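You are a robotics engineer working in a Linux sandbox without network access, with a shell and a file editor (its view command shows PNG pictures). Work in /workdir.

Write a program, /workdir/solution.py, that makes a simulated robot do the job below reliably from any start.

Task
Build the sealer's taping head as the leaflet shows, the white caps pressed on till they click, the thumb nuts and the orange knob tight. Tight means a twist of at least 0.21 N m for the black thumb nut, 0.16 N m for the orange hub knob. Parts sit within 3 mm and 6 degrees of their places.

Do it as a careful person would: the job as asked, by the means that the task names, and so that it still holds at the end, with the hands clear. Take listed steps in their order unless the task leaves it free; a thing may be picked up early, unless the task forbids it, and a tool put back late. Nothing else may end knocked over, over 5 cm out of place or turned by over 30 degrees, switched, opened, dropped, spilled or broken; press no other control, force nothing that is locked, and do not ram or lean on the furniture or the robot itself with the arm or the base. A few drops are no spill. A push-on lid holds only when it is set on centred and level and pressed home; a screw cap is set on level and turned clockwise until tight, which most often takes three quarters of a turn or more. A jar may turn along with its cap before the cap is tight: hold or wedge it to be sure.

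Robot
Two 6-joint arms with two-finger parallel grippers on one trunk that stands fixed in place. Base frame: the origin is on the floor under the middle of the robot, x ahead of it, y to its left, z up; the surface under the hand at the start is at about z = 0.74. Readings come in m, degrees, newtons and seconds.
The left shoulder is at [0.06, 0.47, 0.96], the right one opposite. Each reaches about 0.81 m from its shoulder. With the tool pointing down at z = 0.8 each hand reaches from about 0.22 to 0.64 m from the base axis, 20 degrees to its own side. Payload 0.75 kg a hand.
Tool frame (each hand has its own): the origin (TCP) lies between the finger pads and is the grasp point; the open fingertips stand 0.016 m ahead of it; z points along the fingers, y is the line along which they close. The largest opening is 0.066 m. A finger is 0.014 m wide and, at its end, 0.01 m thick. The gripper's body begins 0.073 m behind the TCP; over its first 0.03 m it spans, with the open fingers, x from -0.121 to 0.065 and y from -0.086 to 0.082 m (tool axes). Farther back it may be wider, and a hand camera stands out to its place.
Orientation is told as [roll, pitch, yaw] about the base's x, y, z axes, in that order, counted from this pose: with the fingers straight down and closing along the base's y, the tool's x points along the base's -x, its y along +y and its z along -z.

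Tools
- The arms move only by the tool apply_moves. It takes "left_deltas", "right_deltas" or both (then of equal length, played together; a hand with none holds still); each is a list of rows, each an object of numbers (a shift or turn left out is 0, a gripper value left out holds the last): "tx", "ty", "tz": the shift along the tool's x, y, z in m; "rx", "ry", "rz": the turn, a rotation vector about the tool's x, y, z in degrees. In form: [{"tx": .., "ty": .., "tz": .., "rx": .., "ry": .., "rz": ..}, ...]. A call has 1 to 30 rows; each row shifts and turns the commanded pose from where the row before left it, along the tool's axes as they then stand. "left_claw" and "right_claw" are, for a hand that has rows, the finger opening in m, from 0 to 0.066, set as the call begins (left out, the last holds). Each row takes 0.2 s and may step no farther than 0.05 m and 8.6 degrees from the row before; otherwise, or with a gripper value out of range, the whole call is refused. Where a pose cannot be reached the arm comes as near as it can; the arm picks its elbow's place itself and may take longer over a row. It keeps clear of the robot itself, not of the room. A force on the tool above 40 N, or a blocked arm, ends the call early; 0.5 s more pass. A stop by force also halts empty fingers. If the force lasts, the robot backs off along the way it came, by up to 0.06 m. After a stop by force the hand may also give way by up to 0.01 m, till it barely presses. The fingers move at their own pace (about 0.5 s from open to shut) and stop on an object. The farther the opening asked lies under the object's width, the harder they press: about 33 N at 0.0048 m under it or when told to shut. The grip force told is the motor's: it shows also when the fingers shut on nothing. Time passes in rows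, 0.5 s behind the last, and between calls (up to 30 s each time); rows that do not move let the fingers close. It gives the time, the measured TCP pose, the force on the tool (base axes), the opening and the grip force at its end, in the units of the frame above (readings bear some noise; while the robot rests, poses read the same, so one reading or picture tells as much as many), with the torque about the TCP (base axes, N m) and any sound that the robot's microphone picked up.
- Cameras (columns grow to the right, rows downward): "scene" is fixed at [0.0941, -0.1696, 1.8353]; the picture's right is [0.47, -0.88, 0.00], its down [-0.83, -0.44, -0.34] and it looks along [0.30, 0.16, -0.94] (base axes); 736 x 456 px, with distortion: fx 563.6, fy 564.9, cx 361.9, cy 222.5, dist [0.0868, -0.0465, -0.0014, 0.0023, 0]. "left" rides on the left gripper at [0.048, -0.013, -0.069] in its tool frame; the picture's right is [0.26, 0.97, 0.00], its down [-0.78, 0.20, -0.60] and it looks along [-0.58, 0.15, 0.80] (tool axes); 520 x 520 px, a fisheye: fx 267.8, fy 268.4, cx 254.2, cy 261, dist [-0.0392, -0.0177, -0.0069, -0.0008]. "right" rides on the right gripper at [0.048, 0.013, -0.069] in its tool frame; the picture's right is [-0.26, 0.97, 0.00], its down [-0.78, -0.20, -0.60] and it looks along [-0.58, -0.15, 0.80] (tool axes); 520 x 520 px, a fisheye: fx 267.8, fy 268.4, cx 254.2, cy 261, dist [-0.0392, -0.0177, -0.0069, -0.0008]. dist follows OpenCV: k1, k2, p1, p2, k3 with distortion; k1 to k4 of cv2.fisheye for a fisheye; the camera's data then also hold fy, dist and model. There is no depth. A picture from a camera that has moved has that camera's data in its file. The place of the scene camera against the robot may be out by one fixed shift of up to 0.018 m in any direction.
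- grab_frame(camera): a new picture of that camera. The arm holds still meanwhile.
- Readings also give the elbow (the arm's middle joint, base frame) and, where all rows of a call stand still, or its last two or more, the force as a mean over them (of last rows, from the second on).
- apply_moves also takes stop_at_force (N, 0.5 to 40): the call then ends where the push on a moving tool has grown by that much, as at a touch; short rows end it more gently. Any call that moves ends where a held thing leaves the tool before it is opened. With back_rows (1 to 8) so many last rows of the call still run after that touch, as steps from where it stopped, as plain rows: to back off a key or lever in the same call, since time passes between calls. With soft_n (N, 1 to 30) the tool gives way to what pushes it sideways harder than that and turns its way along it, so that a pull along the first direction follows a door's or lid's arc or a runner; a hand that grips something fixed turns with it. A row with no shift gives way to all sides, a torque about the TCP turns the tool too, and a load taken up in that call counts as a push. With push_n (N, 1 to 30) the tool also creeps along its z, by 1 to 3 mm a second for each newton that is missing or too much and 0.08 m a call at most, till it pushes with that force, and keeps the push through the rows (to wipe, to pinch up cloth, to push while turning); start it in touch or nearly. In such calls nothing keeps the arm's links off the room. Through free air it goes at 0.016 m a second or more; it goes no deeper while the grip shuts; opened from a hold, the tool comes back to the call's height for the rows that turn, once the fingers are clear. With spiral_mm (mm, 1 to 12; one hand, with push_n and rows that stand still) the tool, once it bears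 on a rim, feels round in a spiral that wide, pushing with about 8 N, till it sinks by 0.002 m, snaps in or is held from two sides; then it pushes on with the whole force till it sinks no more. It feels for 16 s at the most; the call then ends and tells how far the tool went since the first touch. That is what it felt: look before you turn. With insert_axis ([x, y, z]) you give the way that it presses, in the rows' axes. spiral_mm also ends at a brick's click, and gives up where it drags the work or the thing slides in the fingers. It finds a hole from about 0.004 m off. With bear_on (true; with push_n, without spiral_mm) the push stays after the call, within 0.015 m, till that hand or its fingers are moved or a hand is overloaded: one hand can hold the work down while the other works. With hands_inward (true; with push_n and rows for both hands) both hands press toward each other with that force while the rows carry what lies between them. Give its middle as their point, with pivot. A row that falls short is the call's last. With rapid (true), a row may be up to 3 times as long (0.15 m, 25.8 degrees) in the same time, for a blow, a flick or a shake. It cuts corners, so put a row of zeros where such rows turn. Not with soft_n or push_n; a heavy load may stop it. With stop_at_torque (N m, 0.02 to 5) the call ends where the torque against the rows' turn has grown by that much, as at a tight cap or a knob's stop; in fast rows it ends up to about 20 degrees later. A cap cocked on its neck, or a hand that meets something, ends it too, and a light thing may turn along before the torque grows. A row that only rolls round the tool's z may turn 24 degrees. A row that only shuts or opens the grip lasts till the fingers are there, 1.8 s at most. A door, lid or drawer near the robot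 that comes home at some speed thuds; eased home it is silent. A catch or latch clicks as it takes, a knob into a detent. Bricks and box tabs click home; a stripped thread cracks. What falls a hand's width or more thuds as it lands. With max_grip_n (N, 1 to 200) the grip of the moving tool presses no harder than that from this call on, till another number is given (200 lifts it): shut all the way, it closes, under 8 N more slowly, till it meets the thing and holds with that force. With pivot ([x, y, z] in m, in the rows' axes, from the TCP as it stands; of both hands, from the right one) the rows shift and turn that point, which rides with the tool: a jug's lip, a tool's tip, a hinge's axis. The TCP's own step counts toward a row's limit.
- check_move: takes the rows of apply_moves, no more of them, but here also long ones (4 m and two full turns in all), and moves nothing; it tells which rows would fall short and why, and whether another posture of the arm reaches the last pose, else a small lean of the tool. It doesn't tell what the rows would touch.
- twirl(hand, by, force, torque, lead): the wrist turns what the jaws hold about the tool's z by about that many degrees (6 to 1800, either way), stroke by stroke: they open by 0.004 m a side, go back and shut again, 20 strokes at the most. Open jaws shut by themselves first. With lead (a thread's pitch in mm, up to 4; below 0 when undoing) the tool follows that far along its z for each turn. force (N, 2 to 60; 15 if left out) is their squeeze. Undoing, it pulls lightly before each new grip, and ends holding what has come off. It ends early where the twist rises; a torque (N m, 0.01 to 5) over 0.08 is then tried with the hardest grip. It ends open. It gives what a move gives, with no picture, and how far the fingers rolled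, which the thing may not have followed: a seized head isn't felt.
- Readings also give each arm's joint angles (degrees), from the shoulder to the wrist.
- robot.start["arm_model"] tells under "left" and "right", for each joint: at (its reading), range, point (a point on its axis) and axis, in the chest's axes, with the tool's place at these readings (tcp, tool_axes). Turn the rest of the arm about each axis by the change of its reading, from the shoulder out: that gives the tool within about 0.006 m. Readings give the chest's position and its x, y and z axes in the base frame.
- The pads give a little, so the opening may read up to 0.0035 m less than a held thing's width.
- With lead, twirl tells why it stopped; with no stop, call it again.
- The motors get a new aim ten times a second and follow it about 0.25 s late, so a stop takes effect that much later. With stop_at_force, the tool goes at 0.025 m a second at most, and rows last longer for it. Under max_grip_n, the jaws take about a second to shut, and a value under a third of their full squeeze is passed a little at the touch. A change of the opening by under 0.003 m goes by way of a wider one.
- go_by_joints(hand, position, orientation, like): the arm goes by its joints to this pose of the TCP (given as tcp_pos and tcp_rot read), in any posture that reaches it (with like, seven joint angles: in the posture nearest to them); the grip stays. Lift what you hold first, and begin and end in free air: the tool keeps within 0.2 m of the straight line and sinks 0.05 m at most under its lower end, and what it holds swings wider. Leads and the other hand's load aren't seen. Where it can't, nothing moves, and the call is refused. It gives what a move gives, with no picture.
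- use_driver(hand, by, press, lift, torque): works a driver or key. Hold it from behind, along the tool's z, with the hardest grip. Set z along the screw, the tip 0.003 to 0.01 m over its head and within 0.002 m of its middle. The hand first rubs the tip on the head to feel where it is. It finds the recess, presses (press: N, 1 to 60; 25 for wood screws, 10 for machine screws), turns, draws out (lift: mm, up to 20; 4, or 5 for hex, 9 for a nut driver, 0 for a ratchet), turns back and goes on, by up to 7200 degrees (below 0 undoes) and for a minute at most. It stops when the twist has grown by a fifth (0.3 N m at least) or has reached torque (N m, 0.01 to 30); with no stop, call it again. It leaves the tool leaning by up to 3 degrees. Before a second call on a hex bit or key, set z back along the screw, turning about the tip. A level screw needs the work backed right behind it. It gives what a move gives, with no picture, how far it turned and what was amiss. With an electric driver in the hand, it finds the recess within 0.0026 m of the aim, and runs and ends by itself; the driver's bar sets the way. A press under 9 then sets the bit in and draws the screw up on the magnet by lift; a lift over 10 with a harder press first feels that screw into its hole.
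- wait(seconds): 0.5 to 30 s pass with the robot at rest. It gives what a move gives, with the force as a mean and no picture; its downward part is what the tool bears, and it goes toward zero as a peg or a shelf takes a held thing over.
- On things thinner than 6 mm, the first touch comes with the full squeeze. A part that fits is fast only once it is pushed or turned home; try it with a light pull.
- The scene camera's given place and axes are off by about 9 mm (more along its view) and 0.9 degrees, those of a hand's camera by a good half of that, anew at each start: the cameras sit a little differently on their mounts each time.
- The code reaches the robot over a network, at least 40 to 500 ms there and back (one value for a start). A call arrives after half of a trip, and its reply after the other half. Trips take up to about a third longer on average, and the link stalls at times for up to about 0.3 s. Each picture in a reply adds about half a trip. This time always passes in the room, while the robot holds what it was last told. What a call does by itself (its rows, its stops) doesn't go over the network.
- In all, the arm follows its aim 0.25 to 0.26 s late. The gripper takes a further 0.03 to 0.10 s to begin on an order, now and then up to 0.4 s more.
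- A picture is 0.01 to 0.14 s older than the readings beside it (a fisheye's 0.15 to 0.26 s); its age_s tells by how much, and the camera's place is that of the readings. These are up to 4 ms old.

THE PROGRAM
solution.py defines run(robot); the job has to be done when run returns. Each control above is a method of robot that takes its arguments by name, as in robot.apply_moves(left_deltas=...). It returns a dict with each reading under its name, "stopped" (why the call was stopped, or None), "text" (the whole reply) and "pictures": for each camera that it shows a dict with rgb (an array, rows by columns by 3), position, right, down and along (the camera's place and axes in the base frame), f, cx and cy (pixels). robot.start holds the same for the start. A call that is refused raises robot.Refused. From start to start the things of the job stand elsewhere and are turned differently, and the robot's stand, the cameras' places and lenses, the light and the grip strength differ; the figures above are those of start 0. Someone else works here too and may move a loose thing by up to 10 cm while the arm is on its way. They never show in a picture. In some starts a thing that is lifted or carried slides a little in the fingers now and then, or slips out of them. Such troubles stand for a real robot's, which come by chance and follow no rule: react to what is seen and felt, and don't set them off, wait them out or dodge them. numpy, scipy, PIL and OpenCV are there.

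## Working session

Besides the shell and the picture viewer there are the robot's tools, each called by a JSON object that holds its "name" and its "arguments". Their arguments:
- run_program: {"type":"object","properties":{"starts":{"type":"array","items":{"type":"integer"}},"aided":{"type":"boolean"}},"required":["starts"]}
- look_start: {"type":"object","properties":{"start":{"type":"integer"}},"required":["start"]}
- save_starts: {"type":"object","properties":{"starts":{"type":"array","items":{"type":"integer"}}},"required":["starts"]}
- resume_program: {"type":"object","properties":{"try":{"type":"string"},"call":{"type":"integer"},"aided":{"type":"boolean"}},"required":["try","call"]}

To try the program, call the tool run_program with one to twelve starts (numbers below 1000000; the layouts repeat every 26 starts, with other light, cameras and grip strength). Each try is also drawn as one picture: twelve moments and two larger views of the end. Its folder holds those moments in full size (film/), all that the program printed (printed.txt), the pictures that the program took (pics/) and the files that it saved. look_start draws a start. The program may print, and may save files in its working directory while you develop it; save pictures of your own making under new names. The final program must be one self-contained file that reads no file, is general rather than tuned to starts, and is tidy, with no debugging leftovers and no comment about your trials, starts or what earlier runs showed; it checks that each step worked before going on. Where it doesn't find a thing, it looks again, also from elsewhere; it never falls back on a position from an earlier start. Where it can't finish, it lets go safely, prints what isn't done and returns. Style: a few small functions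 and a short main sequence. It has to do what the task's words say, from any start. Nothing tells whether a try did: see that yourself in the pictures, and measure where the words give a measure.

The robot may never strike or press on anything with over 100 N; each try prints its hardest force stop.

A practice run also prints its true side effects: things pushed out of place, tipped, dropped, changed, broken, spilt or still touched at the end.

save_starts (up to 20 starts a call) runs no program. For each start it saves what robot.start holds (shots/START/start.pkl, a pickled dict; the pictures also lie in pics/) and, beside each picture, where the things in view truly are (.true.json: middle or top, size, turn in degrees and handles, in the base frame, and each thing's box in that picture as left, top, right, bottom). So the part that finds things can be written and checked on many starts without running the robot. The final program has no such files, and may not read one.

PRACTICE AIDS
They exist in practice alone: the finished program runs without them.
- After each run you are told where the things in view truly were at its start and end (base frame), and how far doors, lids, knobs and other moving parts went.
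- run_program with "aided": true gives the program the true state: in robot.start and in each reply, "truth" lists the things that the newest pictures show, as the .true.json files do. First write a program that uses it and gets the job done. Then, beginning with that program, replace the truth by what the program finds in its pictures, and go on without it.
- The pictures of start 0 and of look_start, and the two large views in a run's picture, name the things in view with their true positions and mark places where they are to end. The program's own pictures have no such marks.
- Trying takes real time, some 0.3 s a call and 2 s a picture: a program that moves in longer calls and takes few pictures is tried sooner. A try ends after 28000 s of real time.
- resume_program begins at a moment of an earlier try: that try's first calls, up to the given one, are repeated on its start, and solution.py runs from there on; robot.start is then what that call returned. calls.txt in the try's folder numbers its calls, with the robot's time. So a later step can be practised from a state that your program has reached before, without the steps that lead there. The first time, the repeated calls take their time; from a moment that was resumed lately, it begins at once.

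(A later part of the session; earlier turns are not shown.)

```bash
cd /workdir; cat src/g_plan.py src/h_arm.py
```

```text
# ---------------------------------------------------------------- planning

def raised(T, height):
    return pose((0, 0, height)) @ T


def yaw_of(T):
    return np.degrees(np.arctan2(T[1, 0], T[0, 0]))


def box(x, y, z, step):
    """Points on the faces of a box with these ranges."""
    points = grid(*(np.linspace(a, b, int(np.ceil((b - a) / step)) + 1) for a, b in (x, y, z))).reshape(-1, 3)
    return points[((points == points.min(0)) | (points == points.max(0))).any(1)]


BODY = np.vstack([box((-30, 25), (-80, 80), (-110, -73), 13), box((-121, -30), (-26, 26), (-130, -85), 14),
                  box((25, 65), (-24, 24), (-84, -64), 11), box((-33, 33), (-33, 33), (-230, -110), 22)])
FINGER_HULL = np.vstack([
    box((np.interp(z, (-54, -35, 0, 16), (-26, -19, -7, -6)), np.interp(z, (-54, -35, 0, 16), (28, 19, 12, 9))),
        (0, np.interp(z, (-54, -35, 0), (27, 23, 10))), (z, z), 5.1 if z > -20 else 9)
    for z in (16.3, 11, 5, -1, -8, -16, -25, -35, -48, -62)])


def finger_points(gap):
    return np.vstack(both_fingers(FINGER_HULL, gap))


class Terrain:
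    """Height maps of the things on the table, widened by several margins."""
    CELL, LOW, SIZE = 2, (60, -900), (470, 900)

    def __init__(self, things):
        self.heights = self.drawn(things)
        self.for_fingers = self.widened(self.heights, (2, 1), (4, 2), (6, 2))
        self.for_body = self.widened(self.heights, (6, 3), (10, 7), (16, 15))

    def cells(self, points):
        row, column = (np.clip((points[..., k] - self.LOW[k]) / self.CELL, 0, self.SIZE[k] - 1).astype(np.int32) for k in (0, 1))
        return row * self.SIZE[1] + column

    def drawn(self, things):
        heights = np.full(self.SIZE, TABLE, np.float32)
        for thing in things:
            points = put(thing.T, thing.shape.skin).astype(np.float32)
            np.maximum.at(heights.ravel(), self.cells(points), points[:, 2])
        return heights

    def widened(self, heights, *margins):
        discs = (cv2.getStructuringElement(cv2.MORPH_ELLIPSE, (2 * wide // self.CELL + 1,) * 2) for wide, _ in margins)
        return [cv2.dilate(heights, disc) + high for disc, (_, high) in zip(discs, margins)]

    def depths(self, tools, points, *maps):
        """For each stack of maps, each tool pose and each map, how deep the tool's points reach into it."""
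        tools = tools.astype(np.float32)
        points = tools[:, :3, :3] @ points.T.astype(np.float32) + tools[:, :3, 3:]
        cells = self.cells(np.swapaxes(points, 1, 2))
        return [np.stack([(layer.take(cells) - points[:, 2]).max(1) for layer in stack], 1) for stack in maps]

    def squeeze(self, maps, itself, tools, points):
        """A cost for each tool pose: none if it keeps the widest margin, infinite if not even the narrowest."""
        depth = np.maximum(*self.depths(tools, points, maps, [itself]))
        return np.array((np.inf, 1, .3, 0))[(depth <= 0).sum(1)]

    def lift(self, tools, points):
        """How far each tool pose has to rise for its points to pass well over everything, wherever it may stand now."""
        return self.depths(tools, points, [np.maximum(self.for_body[-1], TABLE + 72)])[0][:, 0]

    def height_under(self, points):
        """How far the points have to rise to be above everything."""
        return (self.heights.take(self.cells(points)) - points[:, 2]).max()


# How a kind is held: its width, the places (x, y, z) with how far ahead of the TCP each lies and a cost, the turns
# of the hand about the thing's axis, its greatest slant to that axis, and whether it may be put down at any yaw.
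Hold = namedtuple('Hold', 'width places spins slant round')
ALL_ROUND, PAD_X, SIDE_ROOM = range(0, 360, 15), 2, np.array((3.5, 6, 9))


def cylinder_hold(width, top):
    return Hold(width, [(0, 0, top - down, ahead, cost) for down, ahead, cost in (
        (18, 0, 0), (10, 0, .15), (2, 0, .5), (14, 6, .3), (14, 10, .5), (14, 13, .8), (5, 11, 1.2))], ALL_ROUND, 80, True)


def head_hold(width, middle):
    return Hold(width, [(0, 0, middle + up, ahead, cost) for up, ahead, cost in (
        (0, 6, 0), (0, 9, .15), (0, 12, .5), (2, 12, .8), (-2, 12, .8), (2, 14, 1.3), (-2, 14, 1.3))], ALL_ROUND, 180, True)


ARM_HOLD = Hold(21.8, [(0, 0, 46, 0, 0), (0, 0, 38, 0, .3)], ALL_ROUND, 60, False)
HOLDS = {
    'black arm': ARM_HOLD, 'blue arm': ARM_HOLD,
    'link': Hold(17.8, [(x, 0, 4.4, ahead, abs(x) / 60 + ahead / 20) for x in range(-50, 51, 10) for ahead in (5, 9, 12)],
                 (0, 180), 50, False),
    'cover': Hold(21.8, [(10, 0, 24, 0, 0), (10, 0, 24, 4, .3)], ALL_ROUND, 50, False),
    'roll': Hold(24, [(0, side * 46, z, 0, cost) for side in (1, -1) for z, cost in ((38, 0), (43, .3), (47, .8))],
                 ALL_ROUND, 50, True),
    'hub': Hold(21.8, [(0, 0, 56, 8, 0), (0, 0, 56, 11, .3)], ALL_ROUND, 60, True),
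    'red roller': cylinder_hold(48, 50), 'black roller': cylinder_hold(48, 50), 'brass roller': cylinder_hold(27.6, 53),
    'white roller': cylinder_hold(23.8, 54), 'tube': cylinder_hold(15.8, 60),
    'knob': head_hold(35.2, 13), 'nut': head_hold(27.2, 11), 'cap': head_hold(17.8, 6.5)}


def grasps_of(hold):
    """Tool poses in the thing's frame, and their costs, by way of holding and by spin."""
    spins, ways = poses((0, 0, 0), about(2, hold.spins)), []
    for *place, ahead, cost in hold.places:
        for slant in range(-hold.slant, hold.slant + 1, 5):
            tool = pose((0, 0, 0), turn('y', -slant) @ DOWN) @ pose((-PAD_X, 0, -ahead))
            ways.append((spins @ pose(place) @ tool if hold.round else pose(place) @ spins @ tool, np.full(len(spins), cost)))
    return tuple(map(np.array, zip(*ways)))


LIMITS = np.array([(-120, 120), (-90, 69), (34, 170), (-110, 110), (12, 120), (-168, 168)])
TRUNK_EDGE, TRUNK_PROBES = (170, 825), np.array([(0, 0, 0), (0, 25, -80), (0, -25, -80), (-65, 0, -100), (0, 0, -150)])


def strain(arm, tools):
    """A cost for each tool pose that grows near the joints' limits and the trunk, and is infinite beyond them."""
    q = arm.model.joints(tools)
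    room = np.minimum(q - LIMITS[:, 0], LIMITS[:, 1] - q)
    cost = np.where(room.min(-1) < 0, np.inf, .7 * (ramp(room, 18, 0) ** 2).sum(-1))
    near = np.isfinite(cost) & (tools[:, 0, 3] < 400)
    read = tool_of(arm.side, q[near])
    points = TRUNK_PROBES @ np.swapaxes(read[:, :3, :3], 1, 2) + read[:, None, :3, 3]
    gap = length(np.maximum(points[..., ::2] - TRUNK_EDGE, 0)).min(1)
    cost[near] += np.where(gap < 75, np.inf, ramp(gap, 95, 75))
    return cost


def grasp_costs(arms, terrain, thing, tools, lift, gaps, wanted=True):
    """For each arm and tool pose round the thing, the cost of coming down to it, and which of the gaps to open to."""
    tilt, skew = np.degrees(np.arccos(np.clip(-tools[..., 2, 2], -1, 1))), abs(tools[..., 2, 1])
    cost = np.where((tilt < 85) & (skew < .3) & wanted, (tilt / 45) ** 2 + 3 * skew, np.inf)
    cost, opening = np.broadcast_to(cost, (len(arms), *tilt.shape)).copy(), np.zeros(tilt.shape)
    for arm, costs in zip(arms, cost):
        for height, weight in ((0, 1), (lift, .25)):
            possible = np.isfinite(costs)
            costs[possible] += weight * strain(arm, raised(tools[possible], height))
        for bad in arm.bad_poses:
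            alike = ramp((tools[..., :3, :3] * bad[:3, :3]).sum((-1, -2)), 2.4, 3)
            costs += 1.2 * alike * (length(tools[..., :2, 3] - bad[:2, 3]) < 30)
    itself, gaps = terrain.drawn([thing]), np.array(gaps, float)
    possible = np.isfinite(cost).any(0)
    cost[:, possible] += terrain.squeeze(terrain.for_body, itself + 3, tools[possible], BODY)
    possible = np.isfinite(cost).any(0)
    fingers = [terrain.squeeze(terrain.for_fingers, itself, tools[possible], finger_points(gap)) for gap in gaps]
    fingers = np.maximum.accumulate(fingers) + (gaps[-1] - gaps[:, None]) / 18
    cost[:, possible] += fingers.min(0)
    opening[possible] = gaps[fingers.argmin(0)]
    return cost, opening


def resting(kind, spot, rot):
    """The pose, turned by rot, in which a thing touches the table at the spot."""
    shape = SHAPES[kind]
    return pose((*spot - (rot @ shape.centre)[:2], TABLE - (shape.rims[:, :3] @ rot[2]).min()), rot)


def rest_of(T):
    """The turn at which a thing comes to rest when it is let go on the table at this pose."""
    if abs(T[2, 2]) < .7:
        return turn('z', np.degrees(np.arctan2(T[1, 2], T[0, 2]))) @ LYING
    return turn('z', yaw_of(T)) @ (UPRIGHT if T[2, 2] > 0 else turn('x', 180))


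def free_spots(terrain, on_table, room):
    """Places on the table, well apart, with room round them and near both arms."""
    cells = grid(*(np.arange(n) * Terrain.CELL + low for n, low in zip(Terrain.SIZE, Terrain.LOW)))
    index = np.clip((cells - Volume.LOW[:2]) / Volume.CELL, 0, np.array(on_table.shape) - 1).astype(int)
    bare, on_table = np.uint8(terrain.heights < TABLE + 1), on_table[index[..., 0], index[..., 1]]
    free, edge = (Terrain.CELL * cv2.distanceTransform(mask, cv2.DIST_L2, 3) for mask in (bare, on_table))
    far, spots = np.maximum(*(length(cells - shoulder[:2]) for shoulder in SHOULDER.values())), []
    far += 3 * np.maximum(290 - cells[..., 0], 0)
    for spacing, weight, least in ((70, 5, 8), (40, 1, 5)):
        worth = np.where((free > room + least) & (edge > room + 25), weight * np.minimum(free - room, 50) - far, -np.inf)
        for _ in range(7):
            spots += [cells.reshape(-1, 2)[worth.argmax()]] * int(np.isfinite(worth.max()))
            worth[length(cells - cells.reshape(-1, 2)[worth.argmax()]) < spacing] = -np.inf
    return spots


def equivalents(thing):
    """The poses that describe the thing as it lies; those of a round thing have their y axis level."""
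    T, centre = thing.T, pose(thing.shape.centre)
    if HOLDS[thing.kind].round and abs(T[2, 2]) < .95 and thing.kind != 'knob':
        T = T @ pose(rot=turn('z', np.degrees(np.arctan2(T[2, 1], T[2, 0]))))
    flip = turn('z', 180) if thing.kind == 'link' else UPTURNED if STOCK[thing.kind][1] is CYLINDER else None
    return [T] if flip is None else [T, T @ centre @ pose(rot=flip) @ inv(centre)]


YAWS = [turn('z', yaw) for yaw in range(0, 360, 30)]


def stopovers(thing):
    """Ways to put a thing down and take it anew; later lists lead to earlier ones.

    Each is its turn at rest, with the turns and heights at which it may be let go for that and their costs."""
    if not HOLDS[thing.kind].round:
        return [[(yaw, [(yaw, 0, 0)]) for yaw in YAWS]]
    stops, upness = [[(UPRIGHT, [(UPRIGHT, 0, 0)])]], thing.T[2, 2]
    if STOCK[thing.kind][1] is CYLINDER and abs(upness) < .9:
        stops.append([(yaw @ LYING, [(yaw @ LYING, 0, 0)]) for yaw in YAWS])
    if HOLDS[thing.kind].slant == 180 and upness < .9:
        stops.append([(UPRIGHT, [(yaw @ turn('y', 20), 2, 1) for yaw in YAWS])])
        stops.append([(yaw @ LYING, [(yaw @ turn('y', angle), drop, cost) for angle, drop, cost in (
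            (90, 0, 0), (100, 1, .3), (107, 3, 1.3))]) for yaw in YAWS])
        stops += [[(UPTURNED, [(UPTURNED, 0, 0)])]] * int(upness < -.7)
    return stops


# One pick and place: the thing's pose as picked, the tool's pose in its frame, and its pose as put down.
Move = namedtuple('Move', 'cost arm thing source grasp opening target final')


class Planner:
    """Finds the cheapest ways to pick a thing up and put it elsewhere."""

    def __init__(self, arms, terrain, thing):
        self.arms, self.terrain, self.thing, self.hold = arms, terrain, thing, HOLDS[thing.kind]
        self.grasps, self.costs = grasps_of(self.hold)
        spins = np.array(self.hold.spins)
        self.costs += 3 * (spins % 60 != 30) * (thing.kind == 'knob') + 1.5 * np.cos(np.radians(spins)) ** 2 * ('arm' in thing.kind)
        self.sources = [(T, *self.taking(T)) for T in equivalents(thing)]
        self.effort = min(source[1].min() for source in self.sources)
        possible = np.isfinite([source[1] for source in self.sources]).any(0)
        self.at_hand = possible.any(2, keepdims=True) if self.hold.round else possible

    def costs_at(self, T, lift, side_room, wanted):
        gaps = self.hold.width + 2 * side_room
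        return grasp_costs(self.arms, self.terrain, Thing(self.thing.kind, T), T @ self.grasps, lift, gaps, wanted)

    def taking(self, T, wanted=True):
        cost, opening = self.costs_at(T, 30, SIDE_ROOM, wanted)
        return cost + self.costs, opening

    def leaving(self, T, lift, extra, wanted=True, spins=1):
        """The cost of letting go at the pose for each grasp; for a round thing that of the best spin, and that spin.

        The hand is to have room for so many spins in a row, clockwise."""
        cost = self.costs_at(T, lift, SIDE_ROOM[:1], wanted)[0] + extra
        cost = np.mean([np.roll(cost, k, -1) for k in range(spins)], 0)
        return (cost.min(2, keepdims=True), cost.argmin(2)) if self.hold.round else (cost, None)

    def cheapest(self, ends):
        moves = [Move(np.inf, None, self.thing, *[None] * 5)]
        for source, cost, opening in self.sources:
            for target, final, onward, spins in ends:
                arm, way, k = index = np.unravel_index(np.argmin(cost + onward), cost.shape)
                yaw = 0 if spins is None else self.hold.spins[spins[arm, way]] - self.hold.spins[k]
                moves.append(Move((cost + onward)[index], self.arms[arm], self.thing, source, self.grasps[way, k],
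                                  opening[way, k], target @ pose(rot=turn('z', yaw)), final))
        return min(moves, key=lambda move: move.cost)

    def onto(self, goal, entry, spots):
        """The first move on the way to the goal, by way of the spots where need be.

        Entry is how far the thing slides down a post there; it may be let go a little before it is down."""
        spins = 4 if self.thing.kind in SCREWS else 1
        ends = [(raised(goal, drop), True, *self.leaving(raised(goal, drop), entry + 25 - drop, drop / 12, spins=spins))
                for drop in (0, 12, 24) if drop <= max(entry - 15, 0)]
        levels = stopovers(self.thing)
        for stops in levels if np.isfinite(self.effort) else ():
            onward = np.min([end[2] for end in ends], 0)
            if np.isinf(onward.min()) or self.cheapest(ends).cost < max(onward.min() + 2.5, 4):
                break
            for spot in spots:
                for rest, ways in stops:
                    rest_cost = (self.taking(resting(self.thing.kind, spot, rest), np.isfinite(onward))[0] + onward).min() + 2
                    for rot, drop, cost in ways if np.isfinite(rest_cost) else ():
                        target = raised(resting(self.thing.kind, spot, rot), drop)
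                        wanted = self.at_hand | (stops is not levels[-1])
                        ends.append((target, False, *self.leaving(target, 20, rest_cost + cost, wanted)))
        return self.cheapest(ends)

    def away(self, spots):
        """A move to one of the spots, upright if that is easy."""
        rests = [(UPRIGHT, 0)] * self.hold.round + [(yaw @ rest_of(self.thing.T), 1) for yaw in YAWS]
        targets = [(resting(self.thing.kind, spot, rot), cost + k / 10) for k, spot in enumerate(spots) for rot, cost in rests]
        return self.cheapest([(T, False, *self.leaving(T, 20, cost, self.at_hand)) for T, cost in targets])


def best_grasp(arms, terrain, thing, hold, gap):
    """The arm and the tool pose with which a thing is best gripped or touched where it is."""
    grasps, extra = grasps_of(hold)
    cost = grasp_costs(arms, terrain, thing, thing.T @ grasps, 30, [gap])[0] + extra
    if np.isinf(cost.min()):
        raise Mishap(f'the hands cannot get at the {thing.kind}')
    arm, way, k = np.unravel_index(cost.argmin(), cost.shape)
    return arms[arm], thing.T @ grasps[way, k]


def best_stroke(arms, terrain, screw, hold, gap):
    """The arm and the tool poses, a spin apart, with which a screw is best turned clockwise in strokes."""
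    grasps, extra = grasps_of(hold)
    cost = grasp_costs(arms, terrain, screw, raised(screw.T @ grasps, -1), 25, [gap])[0] + extra
    counts = np.arange(1, 15)[:, None, None, None]
    cost = np.cumsum([np.roll(cost, k, -1) for k in range(len(counts))], 0) / counts + 12 / np.maximum(counts - 1.5, .01)
    if np.isinf(cost[2:].min()):
        raise Unfinished(f'the hands cannot turn the {screw.kind}')
    last, arm, way, k = np.unravel_index(cost.argmin(), cost.shape)
    return arms[arm], screw.T @ grasps[way, (k - np.arange(last + 1)) % len(hold.spins)]


# ---------------------------------------------------------------- moving an arm

def friction(side, q):
    """By how much each joint comes to rest beyond its aim after moving up (first row) and after moving down."""
    places, _, tool = links_of(side, q)
    wrist, tip = (length((p - SHOULDER[side])[:2]) / 100 for p in (places[3], tool[:3, 3]))
    return np.array([(-.14, .21 * wrist - .7, -.1, -.2, -.12, -.2), (.14, .25 * wrist + .32 * tip - .23, .68, .2, .33, .2)])


def within_reach(side, T):
    """The pose, drawn level toward the shoulder if the arm is too short for it."""
    wrist = put(T, (0, 0, -HAND)) - SHOULDER[side]
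    excess = length(wrist[:2]) - np.sqrt(595 ** 2 - wrist[2] ** 2)
    return pose((*-max(excess, 0) * unit(wrist[:2]), 0)) @ T


def between(a, b, step):
    """Poses on the straight way from a to b, at most step mm or step / 5 degrees apart."""
    shift, twist = (b - a)[:3, 3], spin_of(b[:3, :3] @ a[:3, :3].T)
    parts = np.linspace(0, 1, int(max(length(shift), 5 * length(twist)) / step) + 2)[1:, None]
    return poses(a[:3, 3] + parts * shift, spin(parts * twist) @ a[:3, :3])


class Arm:
    """An arm with its hand and camera. It is told true poses and makes up for its errors and its joints' friction."""
    LEAST_STEP = np.array((.03, .12, .05, .05, .05, .05))

    def __init__(self, robot, side, readings):
        self.robot, self.side, self.readings, self.clicks = robot, side, readings, 0
        view = View(robot.start['pictures'][side])
        self.gain, self.told_mount = view.gain, inv(self.read) @ view.T
        self.model, self.fix = Model(side, true_mount(view, self.told_mount, self.gap)), np.eye(4)
        self.held, self.grip, self.source, self.bad_poses = None, None, None, []
        self.aim, self.bias, self.landing = self.q, np.zeros((2, 6)), None
        self.home = pose((300, 560 * np.sign(SHOULDER[side][1]), 1020), DOWN)

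    @property
    def read(self):
        return pose(1000 * np.array(self.readings[self.side + '_tcp_pos']),
                    turn('xyz', self.readings[self.side + '_tcp_rot']) @ DOWN)

    @property
    def gap(self):
        return 1000 * self.readings[self.side + '_finger_gap']

    @property
    def upthrust(self):
        return self.readings[self.side + '_force'][2]

    @property
    def twist(self):
        return self.readings[self.side + '_torque'][2]

    @property
    def q(self):
        return joints_of(self.side, self.read)

    @property
    def tool(self):
        return self.fix @ self.model.tool(self.q)

    def joints(self, T):
        return self.model.joints(inv(self.fix) @ T)

    def grips(self, kind):
        return -6.5 < self.gap - HOLDS[kind].width < 4.5

    def call(self, name, **arguments):
        try:
            self.readings.update(getattr(self.robot, name)(**arguments))
        except self.robot.Refused as refusal:
            raise Mishap(f'the robot refused a move: {refusal}') from refusal
        self.clicks += any(line.startswith('heard') and 'snap' in line for line in self.readings['text'].splitlines())

    def look(self):
        self.call('grab_frame', camera=self.side)
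        view = View(self.readings['pictures'][self.side], self.gain)
        self.gain, view.q = view.gain, joints_of(self.side, view.T @ inv(self.told_mount))
        view.T = self.fix @ self.model.tool(view.q) @ self.model.mount
        blank_hand(view, view.T @ inv(self.model.mount), self.gap)
        return view

    def check_grip(self, view):
        """Measures how the held thing sits between the fingers."""
        thing, tool = self.held, view.T @ inv(self.model.mount)
        thing.T, pads = tool @ self.grip, tool @ pose((PAD_X, 0, 8))
        slips = [pose((x, 0, z), turn('y', angle)) for x, z in ((0, 0), (3, 0), (-3, 0), (0, -4), (0, 4), (0, 9))
                 for angle in (0, 6, -6, 14, -14)]
        blank_hand(view, tool, self.gap, only_front=True)
        thing.support = search_fit([thing], [view], [], (1.5, .5, 1.5, 1, 3, 2), pads, slips[1:], doubt=.8)
        blank_hand(view, tool, self.gap)
        if thing.support > .17:
            self.grip = inv(tool) @ thing.T
        return thing.support > .17

    def jump(self, aim, **options):
        """Has the motors aim at these joint angles, whatever they aimed at before."""
        self.aim, T = aim, tool_of(self.side, aim)
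        angles = Rotation.from_matrix(T[:3, :3] @ DOWN).as_euler('xyz', degrees=True)
        self.call('go_by_joints', hand=self.side, position=list(T[:3, 3] / 1000), orientation=list(angles), **options)

    def relax(self):
        """Has the motors aim at where the arm is."""
        with suppress(Mishap):
            self.jump(self.q - friction(self.side, self.q).mean(0), like=self.readings[self.side + '_joint angles'])

    def send(self, aims, still, gap=None, **options):
        """Has the motors aim at one set of joint angles after the other; gives what stopped them, if anything."""
        rows, claw = [], {} if gap is None else {self.side + '_claw': float(np.clip(gap, 0, 66)) / 1000}
        for aim in aims:
            last, path = tool_of(self.side, self.aim), between(*tool_of(self.side, np.array((self.aim, aim))), 41)
            for T in path:
                step, last, self.aim = inv(last) @ T, T, aim
                rows.append(dict(zip(('tx', 'ty', 'tz', 'rx', 'ry', 'rz'), (*step[:3, 3] / 1000, *spin_of(step[:3, :3])))))
        rows += [{}] * still
        for first in range(0, len(rows), 30):
            try:
                self.call('apply_moves', **{self.side + '_deltas': rows[first:first + 30]}, **claw, **options)
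                stop = self.readings['stopped'] or ('a place is out of reach' if 'out of reach' in self.readings['text'] else None)
            except Mishap as refusal:
                stop = str(refusal)
            if stop or 'push_n' in options:
                self.relax()
            if self.held and gap is None and not self.grips(self.held.kind):
                raise Mishap(f'the {self.held.kind} slipped out of the fingers')
            if stop:
                return stop
        return None

    def follow(self, path, free=True, still=3, **options):
        """Goes through the poses. In free air it learns from where it ends; in touch it tells whether it got there."""
        last, aims, way = self.q, [self.aim], np.full(6, -1)
        postures = self.joints(np.array(path))
        if postures[:, 2].min() < 26 or abs(postures[:, 5]).max() > 176:
            raise Mishap('a place is out of reach')
        for q in postures:
            moves = abs(q - last) > self.LEAST_STEP
            lag, way = np.where(q > last, *friction(self.side, q) + self.bias), np.where(moves, q < last, way)
            if moves[1] and (last - lag - aims[-1])[1] * np.sign(q - last)[1] > 1:
                aims.append(np.where(np.arange(6) == 1, last - lag, aims[-1]))
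            aims.append(np.where(moves, q - lag, aims[-1]))
            last = np.where(moves, q, last)
        stop = self.send(aims[1:], still, **options)
        self.landing = way, self.q - last
        if free and not stop and still and abs(self.upthrust) > 16:
            stop = 'the hand is held up'
            self.relax()
        if free and stop:
            raise Mishap(stop)
        if free and still:
            self.learn()
        return not stop

    def learn(self):
        """Takes how the last move landed to heart, unless the hand bears on something."""
        way, miss = self.landing
        if -11 < self.upthrust < 7.5:
            self.bias += .6 * (way == np.arange(2)[:, None]) * np.clip(miss, -1, 1)
            self.aim, self.bias = self.aim + self.bias.mean(0), self.bias - self.bias.mean(0)

    def slide(self, T, step=12, **options):
        return self.follow(between(self.tool, T, step), **options)

    def rise(self, height):
        self.slide(within_reach(self.side, raised(self.tool, height)))

    def descend(self, T):
        """Comes down to a pose in short, slow moves; tells whether the way was free."""
        for stage in between(self.tool, T, 14):
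            if not self.slide(stage, 5, free=False, still=2) or (self.tool - stage)[2, 3] > (3 if self.upthrust > 7.5 else 7):
                return False
            self.learn()
        return True

    def settle(self, T, tolerance, points=((0, 0, 0),), tries=3):
        """Corrects the pose till the points, which ride with the tool, are within the tolerance, sideways."""
        for _ in range(tries):
            miss, twist = put(self.tool, points) - put(T, points), spin_of(self.tool[:3, :3] @ T[:3, :3].T)
            if length(miss * (1, 1, .4)).max() < tolerance and length(twist) < .5 + tolerance / 2:
                break
            self.slide(T)

    def push(self, force):
        """Bears straight down, in steps and without wandering sideways, till the force is reached or something clicks."""
        start, T, clicks = self.tool, self.tool, self.clicks
        for _ in range(12):
            if self.clicks > clicks or self.upthrust > force or (start - self.tool)[2, 3] > 13:
                break
            T = pose((*.7 * (start - self.tool)[:2, 3], -np.clip((force - self.upthrust) / 2.5, 2, 4.5))) @ T
            if not self.follow([T], free=False, still=1):
                break

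    def is_held_down(self):
        """Pulls up lightly; tells whether something holds the hand."""
        start = self.tool
        for height in range(4, 21, 4):
            self.follow([raised(start, height)], free=False, still=2)
            if self.upthrust < -12 or (self.tool - start)[2, 3] > 7:
                break
        return self.upthrust < -12

    def feel_for_post(self, width):
        """Feels round in a spiral till what is held sinks."""
        self.send([], 2, push_n=8, spiral_mm=width, insert_axis=[-float(v) for v in self.read[2, :3]])

    def outline(self, gap):
        """The points of the hand and of what it holds, in tool axes."""
        held = [put(self.grip, self.held.shape.skin[::7])] if self.held else []
        return np.vstack([BODY, finger_points(gap), finger_points(self.gap), *held])

    def travel(self, T, terrain, gap=None):
        """Goes to a pose: straight up, over all that stands in the way, and straight down."""
        start, end = self.tool, within_reach(self.side, T)
        ends = self.joints(np.array((start, end)))
        path = self.fix @ self.model.tool(np.linspace(*ends, 60))
        height = (path[:, 2, 3] + terrain.lift(path, self.outline(gap or self.gap))).max()
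        path[:, 2, 3] = np.maximum(path[:, 2, 3], height)
        corners = [start, *(within_reach(self.side, P) for P in path), end]
        across, strides = [corners[1]], 0
        for a, b in zip(corners[1:-2], corners[2:-1]):
            strides += max(length((b - a)[:3, 3]) / 30, length(spin_of(b[:3, :3] @ a[:3, :3].T)) / 6)
            if strides > .8 or b is corners[-2]:
                across, strides = across + [b], 0
        up, down = ([within_reach(self.side, P) for P in between(raised(E, top[2, 3] - E[2, 3]), E, 18)]
                    for E, top in ((start, path[0]), (end, path[-1])))
        if gap is not None and len(up) > 1:
            self.follow([*up[-2::-1], across[0]], still=0)
            up = []
        self.follow([*up[-2::-1], across[0], *across, across[-1], *down], still=5, gap=gap)

    def set_gap(self, gap, **options):
        self.send([], 2, gap, **options)

    def grasp(self, kind, force=200):
        """Shuts the fingers and makes sure that they hold a thing of this kind."""
        opening = self.gap
        self.set_gap(0, max_grip_n=force)
        if not self.grips(kind):
            self.set_gap(opening)
            raise Mishap(f'the fingers missed the {kind}')

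    def let_go(self):
        self.held.T = self.tool @ self.grip
        self.set_gap(max(HOLDS[self.held.kind].width, self.gap) + 2 * SIDE_ROOM[0])
        self.held = None
```

```bash
cd /workdir; cat src/i_bench.py src/j_skills.py
```

```text
# ---------------------------------------------------------------- the bench and what lies on it

# Poses of the left hand (x, y, z, yaw, tilt; the right one's are their mirror images) that show the plate and the table.
PLATE_VIEWS = [(330, 90, 960, 0, 0), (400, 0, 960, -45, 20), (430, 140, 930, -90, 0), (400, 200, 920, -60, 35),
               (420, 60, 930, 20, 25), (520, 90, 960, -20, 20), (330, 260, 960, 0, 0)]
TABLE_VIEWS = [(520, 260, 960, 0, 5), (640, 240, 960, -20, 30), (660, 420, 960, 0, 22), (660, 600, 960, 0, 22),
               (520, 600, 960, 0, 0), (520, 430, 960, 0, 0), (330, 430, 960, 0, 0), (330, 600, 960, 0, 0)]
# Poses round a place (beyond it and to its left, as seen from the shoulder, and yaw) that show it from several sides.
ROUND_VIEWS = [(-40, 0, 0), (-140, 70, -25), (-30, 110, -55), (-140, -70, 25), (-30, -110, 55)]


def view_pose(arm, x, y, z, yaw, tilt):
    side = np.sign(SHOULDER[arm.side][1])
    return pose((x, side * y, z), turn('z', side * yaw) @ turn('y', -tilt) @ DOWN)


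class Seat:
    """A part's place on its hosts, and how far it slides down its post to get there."""

    def __init__(self, kind, hosts, xyz, entry, yaw=0):
        self.kind, self.hosts, self.entry, self.local = kind, hosts, entry, pose(xyz, turn('z', yaw))
        self.part, self.done, self.presses = Thing(kind, self.T), False, 0
        self.part.loose = False

    @property
    def T(self):
        if self.kind != 'link':
            return self.hosts[0].T @ self.local
        left, right = (put(host.T, (at, 0, 14)) for host, at in zip(self.hosts, (BLACK_PIN_AT, BLUE_PIN_AT)))
        return pose((left + right) / 2, turn('z', np.degrees(np.arctan2(*(left - right)[1::-1]))))

    def yaw_of(self, T):
        return yaw_of(inv(self.T) @ T)


def leaflet_steps(plate):
    """The seats of all parts in the leaflet's order, in stages after each of which the swing arms are set straight."""
    swings = [Seat(kind, [plate], (*at, 16), 55.7, yaw)
              for kind, at, yaw in zip(('black arm', 'blue arm'), PIVOTS, (212, 148))]
    black, blue = ([seat.part] for seat in swings)
    riders = [Seat('link', black + blue, (0, 0, 0), 14.5),
              Seat('red roller', black, (AXLE_AT, 0, 6), 51.6), Seat('black roller', blue, (AXLE_AT, 0, 6), 51.6),
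              *(Seat('cap', swing, (AXLE_AT, 0, 58), 7.6) for swing in (black, blue))]
    rest = [*(Seat(f'{colour} roller', [plate], (*at, 16), 55.6) for colour, at in zip(('white', 'brass', 'white'), AXLES)),
            *(Seat('tube', [plate], (*at, 16), 71.7) for at in POSTS),
            Seat('cover', [plate], (0, 0, 76), 11.7),
            *(Seat('nut', [plate], (*at, 80), 7.7) for at in POSTS),
            Seat('hub', [plate], (*MAST, 16), 75.5), Seat('roll', [plate], (*MAST, 20), 41.2),
            Seat('knob', [plate], (*MAST, 81.6), 9.9)]
    return [swings, riders, rest]


class Bench:
    """The two arms, the scene (all things known, with their poses) and the seats of the parts."""

    def __init__(self, robot):
        readings = dict(robot.start)
        self.arms = [Arm(robot, side, readings) for side in SHOULDER]
        self.scene, self.phantoms, self.stages, self.plate, self.on_table = [], [], [], None, None

    @property
    def seats(self):
        return sum(self.stages, [])

    def terrain(self, without=None):
        return Terrain([thing for thing in self.scene if thing is not without])

    def planner(self, thing, without=None, newcomers=()):
        others = [other for other in self.scene if other not in (thing, without)]
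        return Planner(self.arms, Terrain([*others, *newcomers]), thing)

    def spots(self, thing):
        """Free places for the thing on the table, away from the work."""
        taken = Terrain([other for other in self.scene + [seat.part for seat in self.seats] if other is not thing])
        return free_spots(taken, self.on_table, length(thing.shape.rims[:, :2] - thing.shape.centre[:2]).max())

    def forget(self, thing):
        self.scene = [other for other in self.scene if other is not thing]

    def park(self, arm):
        if length(arm.tool[:3, 3] - arm.home[:3, 3]) > 40:
            arm.travel(arm.home, self.terrain(arm.held))

    def go(self, arm, T, gap=None):
        """Takes an arm to a pose once the other one is out of its way."""
        self.park(self.arms[arm is self.arms[0]])
        arm.travel(T, self.terrain(arm.held), gap)

    def visit(self, arm, viewpoints):
        """Takes the open hand to one viewpoint after the other, leaving out those that it cannot get to."""
        missed = 0
        for T in viewpoints:
            arm.fix, T = np.eye(4), within_reach(arm.side, T)
            try:
                self.go(arm, raised(T, max(self.terrain().lift(T[None], arm.outline(66))[0], 0)), 66)
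                yield arm
            except Mishap:
                missed += 1
                if missed == len(viewpoints):
                    raise

    def tour(self, place, arm=None):
        """Takes a hand, the nearer one unless one is given, to viewpoints round a place."""
        arm, viewpoints = arm or self.arms[int(place[1] < 0)], []
        shoulder = SHOULDER[arm.side][:2]
        bearing = turn('z', np.degrees(np.arctan2(*(place[:2] - shoulder)[::-1])))
        for beyond, left, yaw in ROUND_VIEWS:
            spot = place[:2] + bearing[:2, :2] @ (beyond, left * np.sign(shoulder[1]))
            spot[0] = max(spot[0], 230, 60 + np.sqrt(max(250 ** 2 - (spot - shoulder)[1] ** 2, 0)))
            lean = turn('y', -25 * ramp(length(spot - shoulder), 500, 680))
            viewpoints.append(pose((*spot, 920), bearing @ lean @ turn('z', yaw * np.sign(shoulder[1])) @ DOWN))
        return self.visit(arm, viewpoints)

    def learn_from(self, arm, view):
        """Improves the arm's model, and the plate's place, by a view of the plate."""
        plate = self.plate if arm.model.sightings else first_sight_of_plate(view)
        if plate and view.at(view.clear, view.pixels(put(plate.T, plate.shape.rims[::5, :3]))).mean() > .3:
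            information = fit_camera(view, [plate], [], (10, 10, 10, 2, 2, 2), 20)
            if support([plate], [view], [])[0] > .35:
                self.plate = self.plate or plate
                self.scene = [self.plate]
                arm.model.add_sighting(view.q, inv(plate.T) @ view.T, information)
                calibrate([a.model for a in self.arms if a.model.sightings], self.plate, False)

    def survey(self):
        """Learns both arms' errors and finds the plate and all else on the table."""
        seen = []
        for arm in self.arms:
            arm.jump(joints_of(arm.side, arm.home))
        for arm in self.arms:
            for shift in np.array(((0, 0, 0, 0, 0), (-30, -40, 20, 15, 0), (30, 40, 20, -15, 0))):
                for _ in self.visit(arm, [view_pose(arm, *spot + shift) for spot in PLATE_VIEWS]):
                    seen.append((arm, arm.look()))
                    self.learn_from(*seen[-1])
                if len(arm.model.sightings) > 3:
                    break
            else:
                raise Unfinished('the base plate was not found')
            seen += [(arm, arm.look()) for _ in self.visit(arm, [view_pose(arm, *spot) for spot in TABLE_VIEWS])]
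        for arm, view in seen:
            view.T = arm.model.tool(view.q) @ arm.model.mount
        self.stages = leaflet_steps(self.plate)
        self.on_table = take_stock([view for _, view in seen], self.scene)

    def review(self, views):
        """Forgets the loose things that the views should show and do not, and looks for all that is missing."""
        for thing in [thing for thing in self.scene if thing.loose]:
            near = [view for view in views_of(thing, views) if length(thing.centre - view.eye) < 350]
            score, count = support([thing], near, self.scene, 3) if len(near) > 2 else (1, 0)
            if count > 60 and score < .2:
                self.forget(thing)
        take_stock(views, self.scene, self.on_table, self.phantoms)

    def search_near(self, place):
        self.review([arm.look() for arm in self.tour(place)])

    def search_all(self):
        """Looks over the whole table again, from other places than before."""
        shift = np.random.uniform((-40, -40, 0, -25, 0), (0, 40, 0, 25, 0))
        self.review([arm.look() for arm in self.arms
                     for _ in self.visit(arm, [view_pose(arm, *spot + shift) for spot in PLATE_VIEWS + TABLE_VIEWS])])

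    def relocate(self, thing):
        """Forgets a thing and looks for it: round its last place, then all over the table."""
        self.forget(thing)
        count = sum(other.kind == thing.kind for other in self.scene)
        self.search_near(thing.centre)
        if sum(other.kind == thing.kind for other in self.scene) <= count:
            self.search_all()

    def loose(self, kind):
        """The loose things of a kind; searches for them if none is known."""
        for searches_left in (2, 1, 0):
            things = [thing for thing in self.scene if thing.kind == kind and thing.loose]
            if things:
                return things
            if searches_left:
                self.search_all()
        raise Unfinished(f'no {kind} was found')

    def look_at_work(self, arm):
        """Takes a picture, and measures in it how the hand holds what it holds and where the hand is."""
        view = arm.look()
        if arm.held and not arm.check_grip(view):
            raise Mishap(f'the {arm.held.kind} is not held as it should be')
        start, covers = view.T, [seat.part for seat in self.seats if seat.kind == 'cover' and seat.done]
        fit_camera(view, [self.plate, *covers], self.scene, (2, 2, 2, .3, .3, .3), 5)
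        arm.fix = view.T @ inv(start) @ arm.fix
        if arm.held:
            arm.held.T = view.T @ inv(start) @ arm.held.T
        return view

    def measure_swings(self, views):
        """Finds how far the swing arms, with all that rides on them, are turned on their pivots."""
        for swing in (seat.part for seat in self.stages[0]):
            riders = [seat.part for seat in self.seats if seat.hosts == [swing] and seat.part in self.scene]
            if swing in self.scene and support([swing, *riders], views, self.scene)[1] > 40:
                search_fit([swing, *riders], views, self.scene, (.02, .02, .02, .01, .01, 3), swing.T,
                           [pose(rot=turn('z', yaw)) for yaw in (-12, -9, -6, -3, 3, 6, 9, 12)])
        for seat in self.stages[1]:
            seat.part.T = seat.T


# ---------------------------------------------------------------- picking and placing

def pick(bench, move):
    """Looks at the thing from close by and grasps it; does not if it lies too far from where the move expects it."""
    arm, thing, views = move.arm, move.thing, []
    arm.fix, thing.T = np.eye(4), move.source
    lowest = put(thing.T @ move.grasp, finger_points(move.opening))[:, 2].min()
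    clear = put(thing.T, thing.shape.rims[:, :3])[:, 2].max() - lowest
    for height in (70, 12):
        above = within_reach(arm.side, raised(thing.T @ move.grasp, clear + height))
        arm.slide(above, 18, still=4) if views else bench.go(arm, above, move.opening)
        views.append(arm.look())
        lean = .3 if thing.level else 3
        fit_things([thing], views, bench.scene, (3, 3, 1.5, lean, lean, 3), 10)
        if support([thing], views[-1:], bench.scene)[0] < .2:
            thing.T = move.source
            bench.phantoms.append(thing)
            raise Mishap(f'the {thing.kind} is not where it was')
    if length(thing.centre - put(move.source, thing.shape.centre)) > 6:
        return False
    tool = thing.T @ move.grasp
    arm.settle(within_reach(arm.side, raised(tool, clear + 12)), 2)
    if not arm.descend(tool):
        raise Mishap(f'something is in the way of the fingers at the {thing.kind}')
    arm.settle(tool, 1.5, tries=2)
    arm.grasp(thing.kind)
    miss = inv(tool) @ arm.tool
    arm.held, arm.source = thing, thing.T
    arm.grip = inv(move.grasp @ pose(miss[:3, 3] * (1, 0, 1), spin(spin_of(miss[:3, :3]) * (0, 1, 0))))
    return True


def put_down(bench, arm, target):
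    """Sets the held thing on the table."""
    thing = arm.held
    bench.go(arm, raised(target, 25) @ inv(arm.grip))
    arm.check_grip(arm.look())
    if arm.descend(raised(target, 6) @ inv(arm.grip)):
        arm.slide(raised(arm.tool, target[2, 3] - (arm.tool @ arm.grip)[2, 3] - 1), 3, free=False)
    arm.let_go()
    thing.T, thing.level = resting(thing.kind, thing.centre[:2], rest_of(thing.T)), True
    arm.rise(40)


def set_aside(bench, arm):
    """Puts the held thing down, as it is held, at a free place or else where it came from."""
    thing, grasp, terrain = arm.held, inv(arm.grip), bench.terrain(arm.held)
    thing.T = arm.tool @ arm.grip
    targets = [resting(thing.kind, spot, yaw @ rest_of(thing.T)) for spot in bench.spots(thing) for yaw in YAWS]
    costs = [grasp_costs([arm], terrain, Thing(thing.kind, T), (T @ grasp)[None], 30, [arm.gap + 8])[0].min() for T in targets]
    put_down(bench, arm, [*targets, arm.source][np.argmin([*costs, 6])])


def on_seat(seat, arm):
    """The held thing's foot in the seat's frame."""
    return (inv(seat.T) @ arm.tool @ arm.grip)[:3, 3]


def aim_at(bench, arm, seat, offset):
    """Brings the held thing right over its post, by sight; offset is its pose on the seat when it is let go."""
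    def at(height):
        return raised(seat.T @ offset, height - offset[2, 3]) @ inv(arm.grip)

    top = max(seat.entry, bench.terrain(arm.held).height_under(put(seat.T @ offset, arm.held.shape.skin)) + offset[2, 3])
    arm.fix, views = np.eye(4), []
    bench.go(arm, at(top + 26))
    for _ in range(4):
        before = on_seat(seat, arm)
        views.append(bench.look_at_work(arm))
        if seat in bench.stages[1]:
            bench.measure_swings(views)
        if len(views) > 1 and length(on_seat(seat, arm) - before) < 1.3:
            break
        arm.slide(at(top + 12), 5, still=4)
    holes = put(arm.grip, [(solid.x, solid.y, 0) for solid in arm.held.shape.solids if solid.colour == 'hole'])
    if top > seat.entry + 6:
        arm.settle(at(top + 5), 1.5, holes)
    if not arm.descend(at(seat.entry + 4)):
        return False
    arm.settle(at(seat.entry + 4), .8, holes, 4)
    return True


def slip_on(arm, seat, width):
    """Lowers the held thing's hole onto the post below it, feeling round by this width if it does not go."""
    arm.slide(raised(arm.tool, seat.entry - 6 - on_seat(seat, arm)[2]), 3, free=False)
    if on_seat(seat, arm)[2] > seat.entry - 3:
        arm.feel_for_post(width)
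    x, y, z = on_seat(seat, arm)
    return z < seat.entry - 2 and np.hypot(x, y) < 6


def start_thread(arm, seat, width):
    """Sets the held screw on the post below it and turns it till the thread holds it."""
    arm.push(7)
    if width:
        arm.feel_for_post(width)
    start, axis = raised(arm.tool, -2.5), pose((arm.tool @ arm.grip)[:3, 3])
    if length(on_seat(seat, arm)[:2]) > 4:
        return False
    arm.follow([axis @ pose(rot=turn('z', yaw)) @ inv(axis) @ start for yaw in np.linspace(0, -45, 7)], free=False)
    return arm.is_held_down()


def lower(arm, seat, drop):
    """Slides the held thing down its post; feels round once if it sticks on the way."""
    felt = False
    while (before := on_seat(seat, arm)[2]) > drop + 1.5:
        arm.slide(raised(arm.tool, max(-16, drop - 1 - before)), 5, free=False, still=1)
        if on_seat(seat, arm)[2] > before - 2:
            if felt or before < drop + 5:
                break
            arm.feel_for_post(3)
            felt = True


def put_on(bench, arm, seat, offset):
    """Puts the held thing on its post and lets go of it."""
    for width in (0, 3, 3, 4) if seat.kind in SCREWS else (3, 4, 6):
        if aim_at(bench, arm, seat, offset) and (start_thread if seat.kind in SCREWS else slip_on)(arm, seat, width):
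            break
        arm.rise(25)
    else:
        raise Mishap(f'the {seat.kind} did not go onto its post')
    if seat.kind not in SCREWS:
        lower(arm, seat, offset[2, 3])
    arm.let_go()


def examine(bench, seat, thing, arm=None):
    """Looks whether the thing is on its seat and down; enters in the scene what it finds, and notes if the seat is done."""
    seat.part.T = seat.T @ pose(rot=turn('z', seat.yaw_of(thing.T) * (seat.kind not in ('cover', 'link'))))
    others = [other for other in bench.scene if other not in (thing, seat.part)]
    bench.scene, views, viewpoints = others + [seat.part], [], bench.tour(seat.T[:3, 3], arm)
    highest = seat.entry + 3.5 if seat.kind in FASTENERS else 3.3
    expected = 4.5 if seat.done else highest
    for count in (1, 2):
        views += [bench.look_at_work(arm) for arm in islice(viewpoints, count)]
        if seat not in bench.stages[2]:
            bench.measure_swings(views)
        found, rims = Thing(seat.kind, seat.part.T), seat.part.shape.rims[:, :3]
        found.support = search_fit([found], views, others, (.7, .7, 3, 1.5, 1.5, 2), found.T,
                                   [raised(np.eye(4), height) for height in np.arange(4, seat.entry + 14, 4)])
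        lifted = (put(found.T, rims) - put(seat.part.T, rims))[:, 2].max()
        if found.support > .28 and lifted < expected - .7:
            break
    seat.done = found.support > .16 and lifted < expected and (seat.done or seat.kind not in FASTENERS)
    if found.support <= .16:
        bench.relocate(seat.part)
    elif lifted >= highest:
        bench.scene = others + [found]


# ---------------------------------------------------------------- making parts fast

# How a screw is turned: the hold, the opening between strokes, the grip force and the twist that proves it tight.
TURNING = {
    'nut': (Hold(27.2, [(0, 0, 14, ahead, cost) for ahead, cost in ((8, 0), (11, .3), (14, .9))], ALL_ROUND, 45, True), 37, 20, .33),
    'knob': (Hold(35.2, [(0, 0, 17, ahead, ahead / 20) for ahead in (4, 8, 12)], ALL_ROUND, 50, True), 49, 14, .28)}
PRESSING = Hold(0, [(0, 0, 12.1, 24, 0)], ALL_ROUND, 25, True)
PINCHING = {
    'axle': Hold(9.8, [(AXLE_AT, 0, 45, 4, 0)], (0, 15, -15, 30, -30, 180, 195, 165, 210, 150), 40, False),
    'cap': Hold(17.8, [(AXLE_AT, 0, 64.5, ahead, 0) for ahead in (12, 14)], (0, 15, -15, 30, -30, 180, 195, 165, 210, 150), 30, False)}


def reach_for(bench, arm, tool, gap):
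    """Brings the empty hand down to a pose at the work, corrected by a look from above."""
    arm.fix = np.eye(4)
    bench.go(arm, raised(tool, 40), max(gap, 45))
    bench.look_at_work(arm)
    arm.slide(raised(tool, 24), gap=gap)
    arm.settle(raised(tool, 24), 2)
    if not arm.descend(tool):
        raise Mishap('something is in the way of the fingers')
    arm.settle(tool, 1)


def press_home(bench, seat):
    """Presses on a cap with the shut fingertips till it clicks; one that bears three full presses is home already."""
    arm, tool = best_grasp(bench.arms, bench.terrain(seat.part), seat.part, PRESSING, 0)
    tips, clicks = put(tool, finger_points(0)), arm.clicks
    tips = tips[tips[:, 2] < tips[:, 2].min() + 1].mean(0)
    reach_for(bench, arm, pose(put(seat.T, (0, 0, 21)) - tips) @ tool, 0)
    arm.push(34)
    seat.presses += arm.upthrust > 30
    seat.done = arm.clicks > clicks or seat.presses > 2
    return arm


def turn_once(arm, seat, tools, force, **options):
    """One stroke clockwise and back; gives whether it got to its end, the twist there and the angle. With no force it is idle."""
    opening, axis = TURNING[seat.kind][1], put(inv(tools[0]), [put(seat.T, (0, 0, 12))])
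    if force:
        arm.grasp(seat.kind, force)
    try:
        arrived, twist = arm.follow(tools[1:], free=False, still=2, **options), arm.twist
    finally:
        arm.set_gap(opening)
    reached = np.argmax((tools[:, :3, :3] * arm.tool[:3, :3]).sum((1, 2)))
    arm.follow(tools[reached::-1])
    arm.settle(tools[0], 1.2, axis)
    return arrived, twist, 15 * reached


def tighten(bench, seat):
    """Turns a screw in strokes till it stands up to more than the twist asked for."""
    hold, opening, force, proof = TURNING[seat.kind]
    arm, tools = best_stroke(bench.arms, bench.terrain(seat.part), seat.part, hold, opening)
    reach_for(bench, arm, tools[0], opening)
    turned, heed_from, idle = 0, 0, turn_once(arm, seat, tools[:3], 0)[1]
    while not seat.done:
        if turned > 13 * 360:
            raise Mishap(f'the {seat.kind} does not get tight')
        arrived, twist, angle = turn_once(arm, seat, tools, force, **{'stop_at_torque': .35} if turned >= heed_from else {})
        turned += max(angle, 30)
        if not arrived or twist > proof:
            twist = turn_once(arm, seat, tools[:3], force)[1] - idle
            seat.done, force, heed_from = twist > proof, force * (1.25 if twist > .15 else 1), turned + 200 * (angle < 90)
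    return arm


def centre_swings(bench):
    """Turns the swing arms to the middle of their travel by pinching their axles or caps; tells whether they are there."""
    hold = PINCHING['cap' if bench.stages[1][-1].done else 'axle']
    for tolerance in np.linspace(1.6, 2.5, 7):
        with suppress(Mishap):
            bench.measure_swings([bench.look_at_work(arm) for arm in islice(bench.tour(put(bench.plate.T, (-60, 0, 0))), 2)])
            seat = max(bench.stages[0], key=lambda seat: abs(seat.yaw_of(seat.part.T)))
            astray = np.radians(abs(seat.yaw_of(seat.part.T))) * AXLE_AT
            if astray < tolerance:
                return True
            gap = hold.width + 2 * astray + 14
            arm, tool = best_grasp(bench.arms, bench.terrain(), Thing(seat.kind, seat.T), hold, gap)
            reach_for(bench, arm, tool, gap)
            arm.set_gap(0, max_grip_n=200)
            arm.set_gap(hold.width + 12)
            seat.part.T = seat.T
    return False
```

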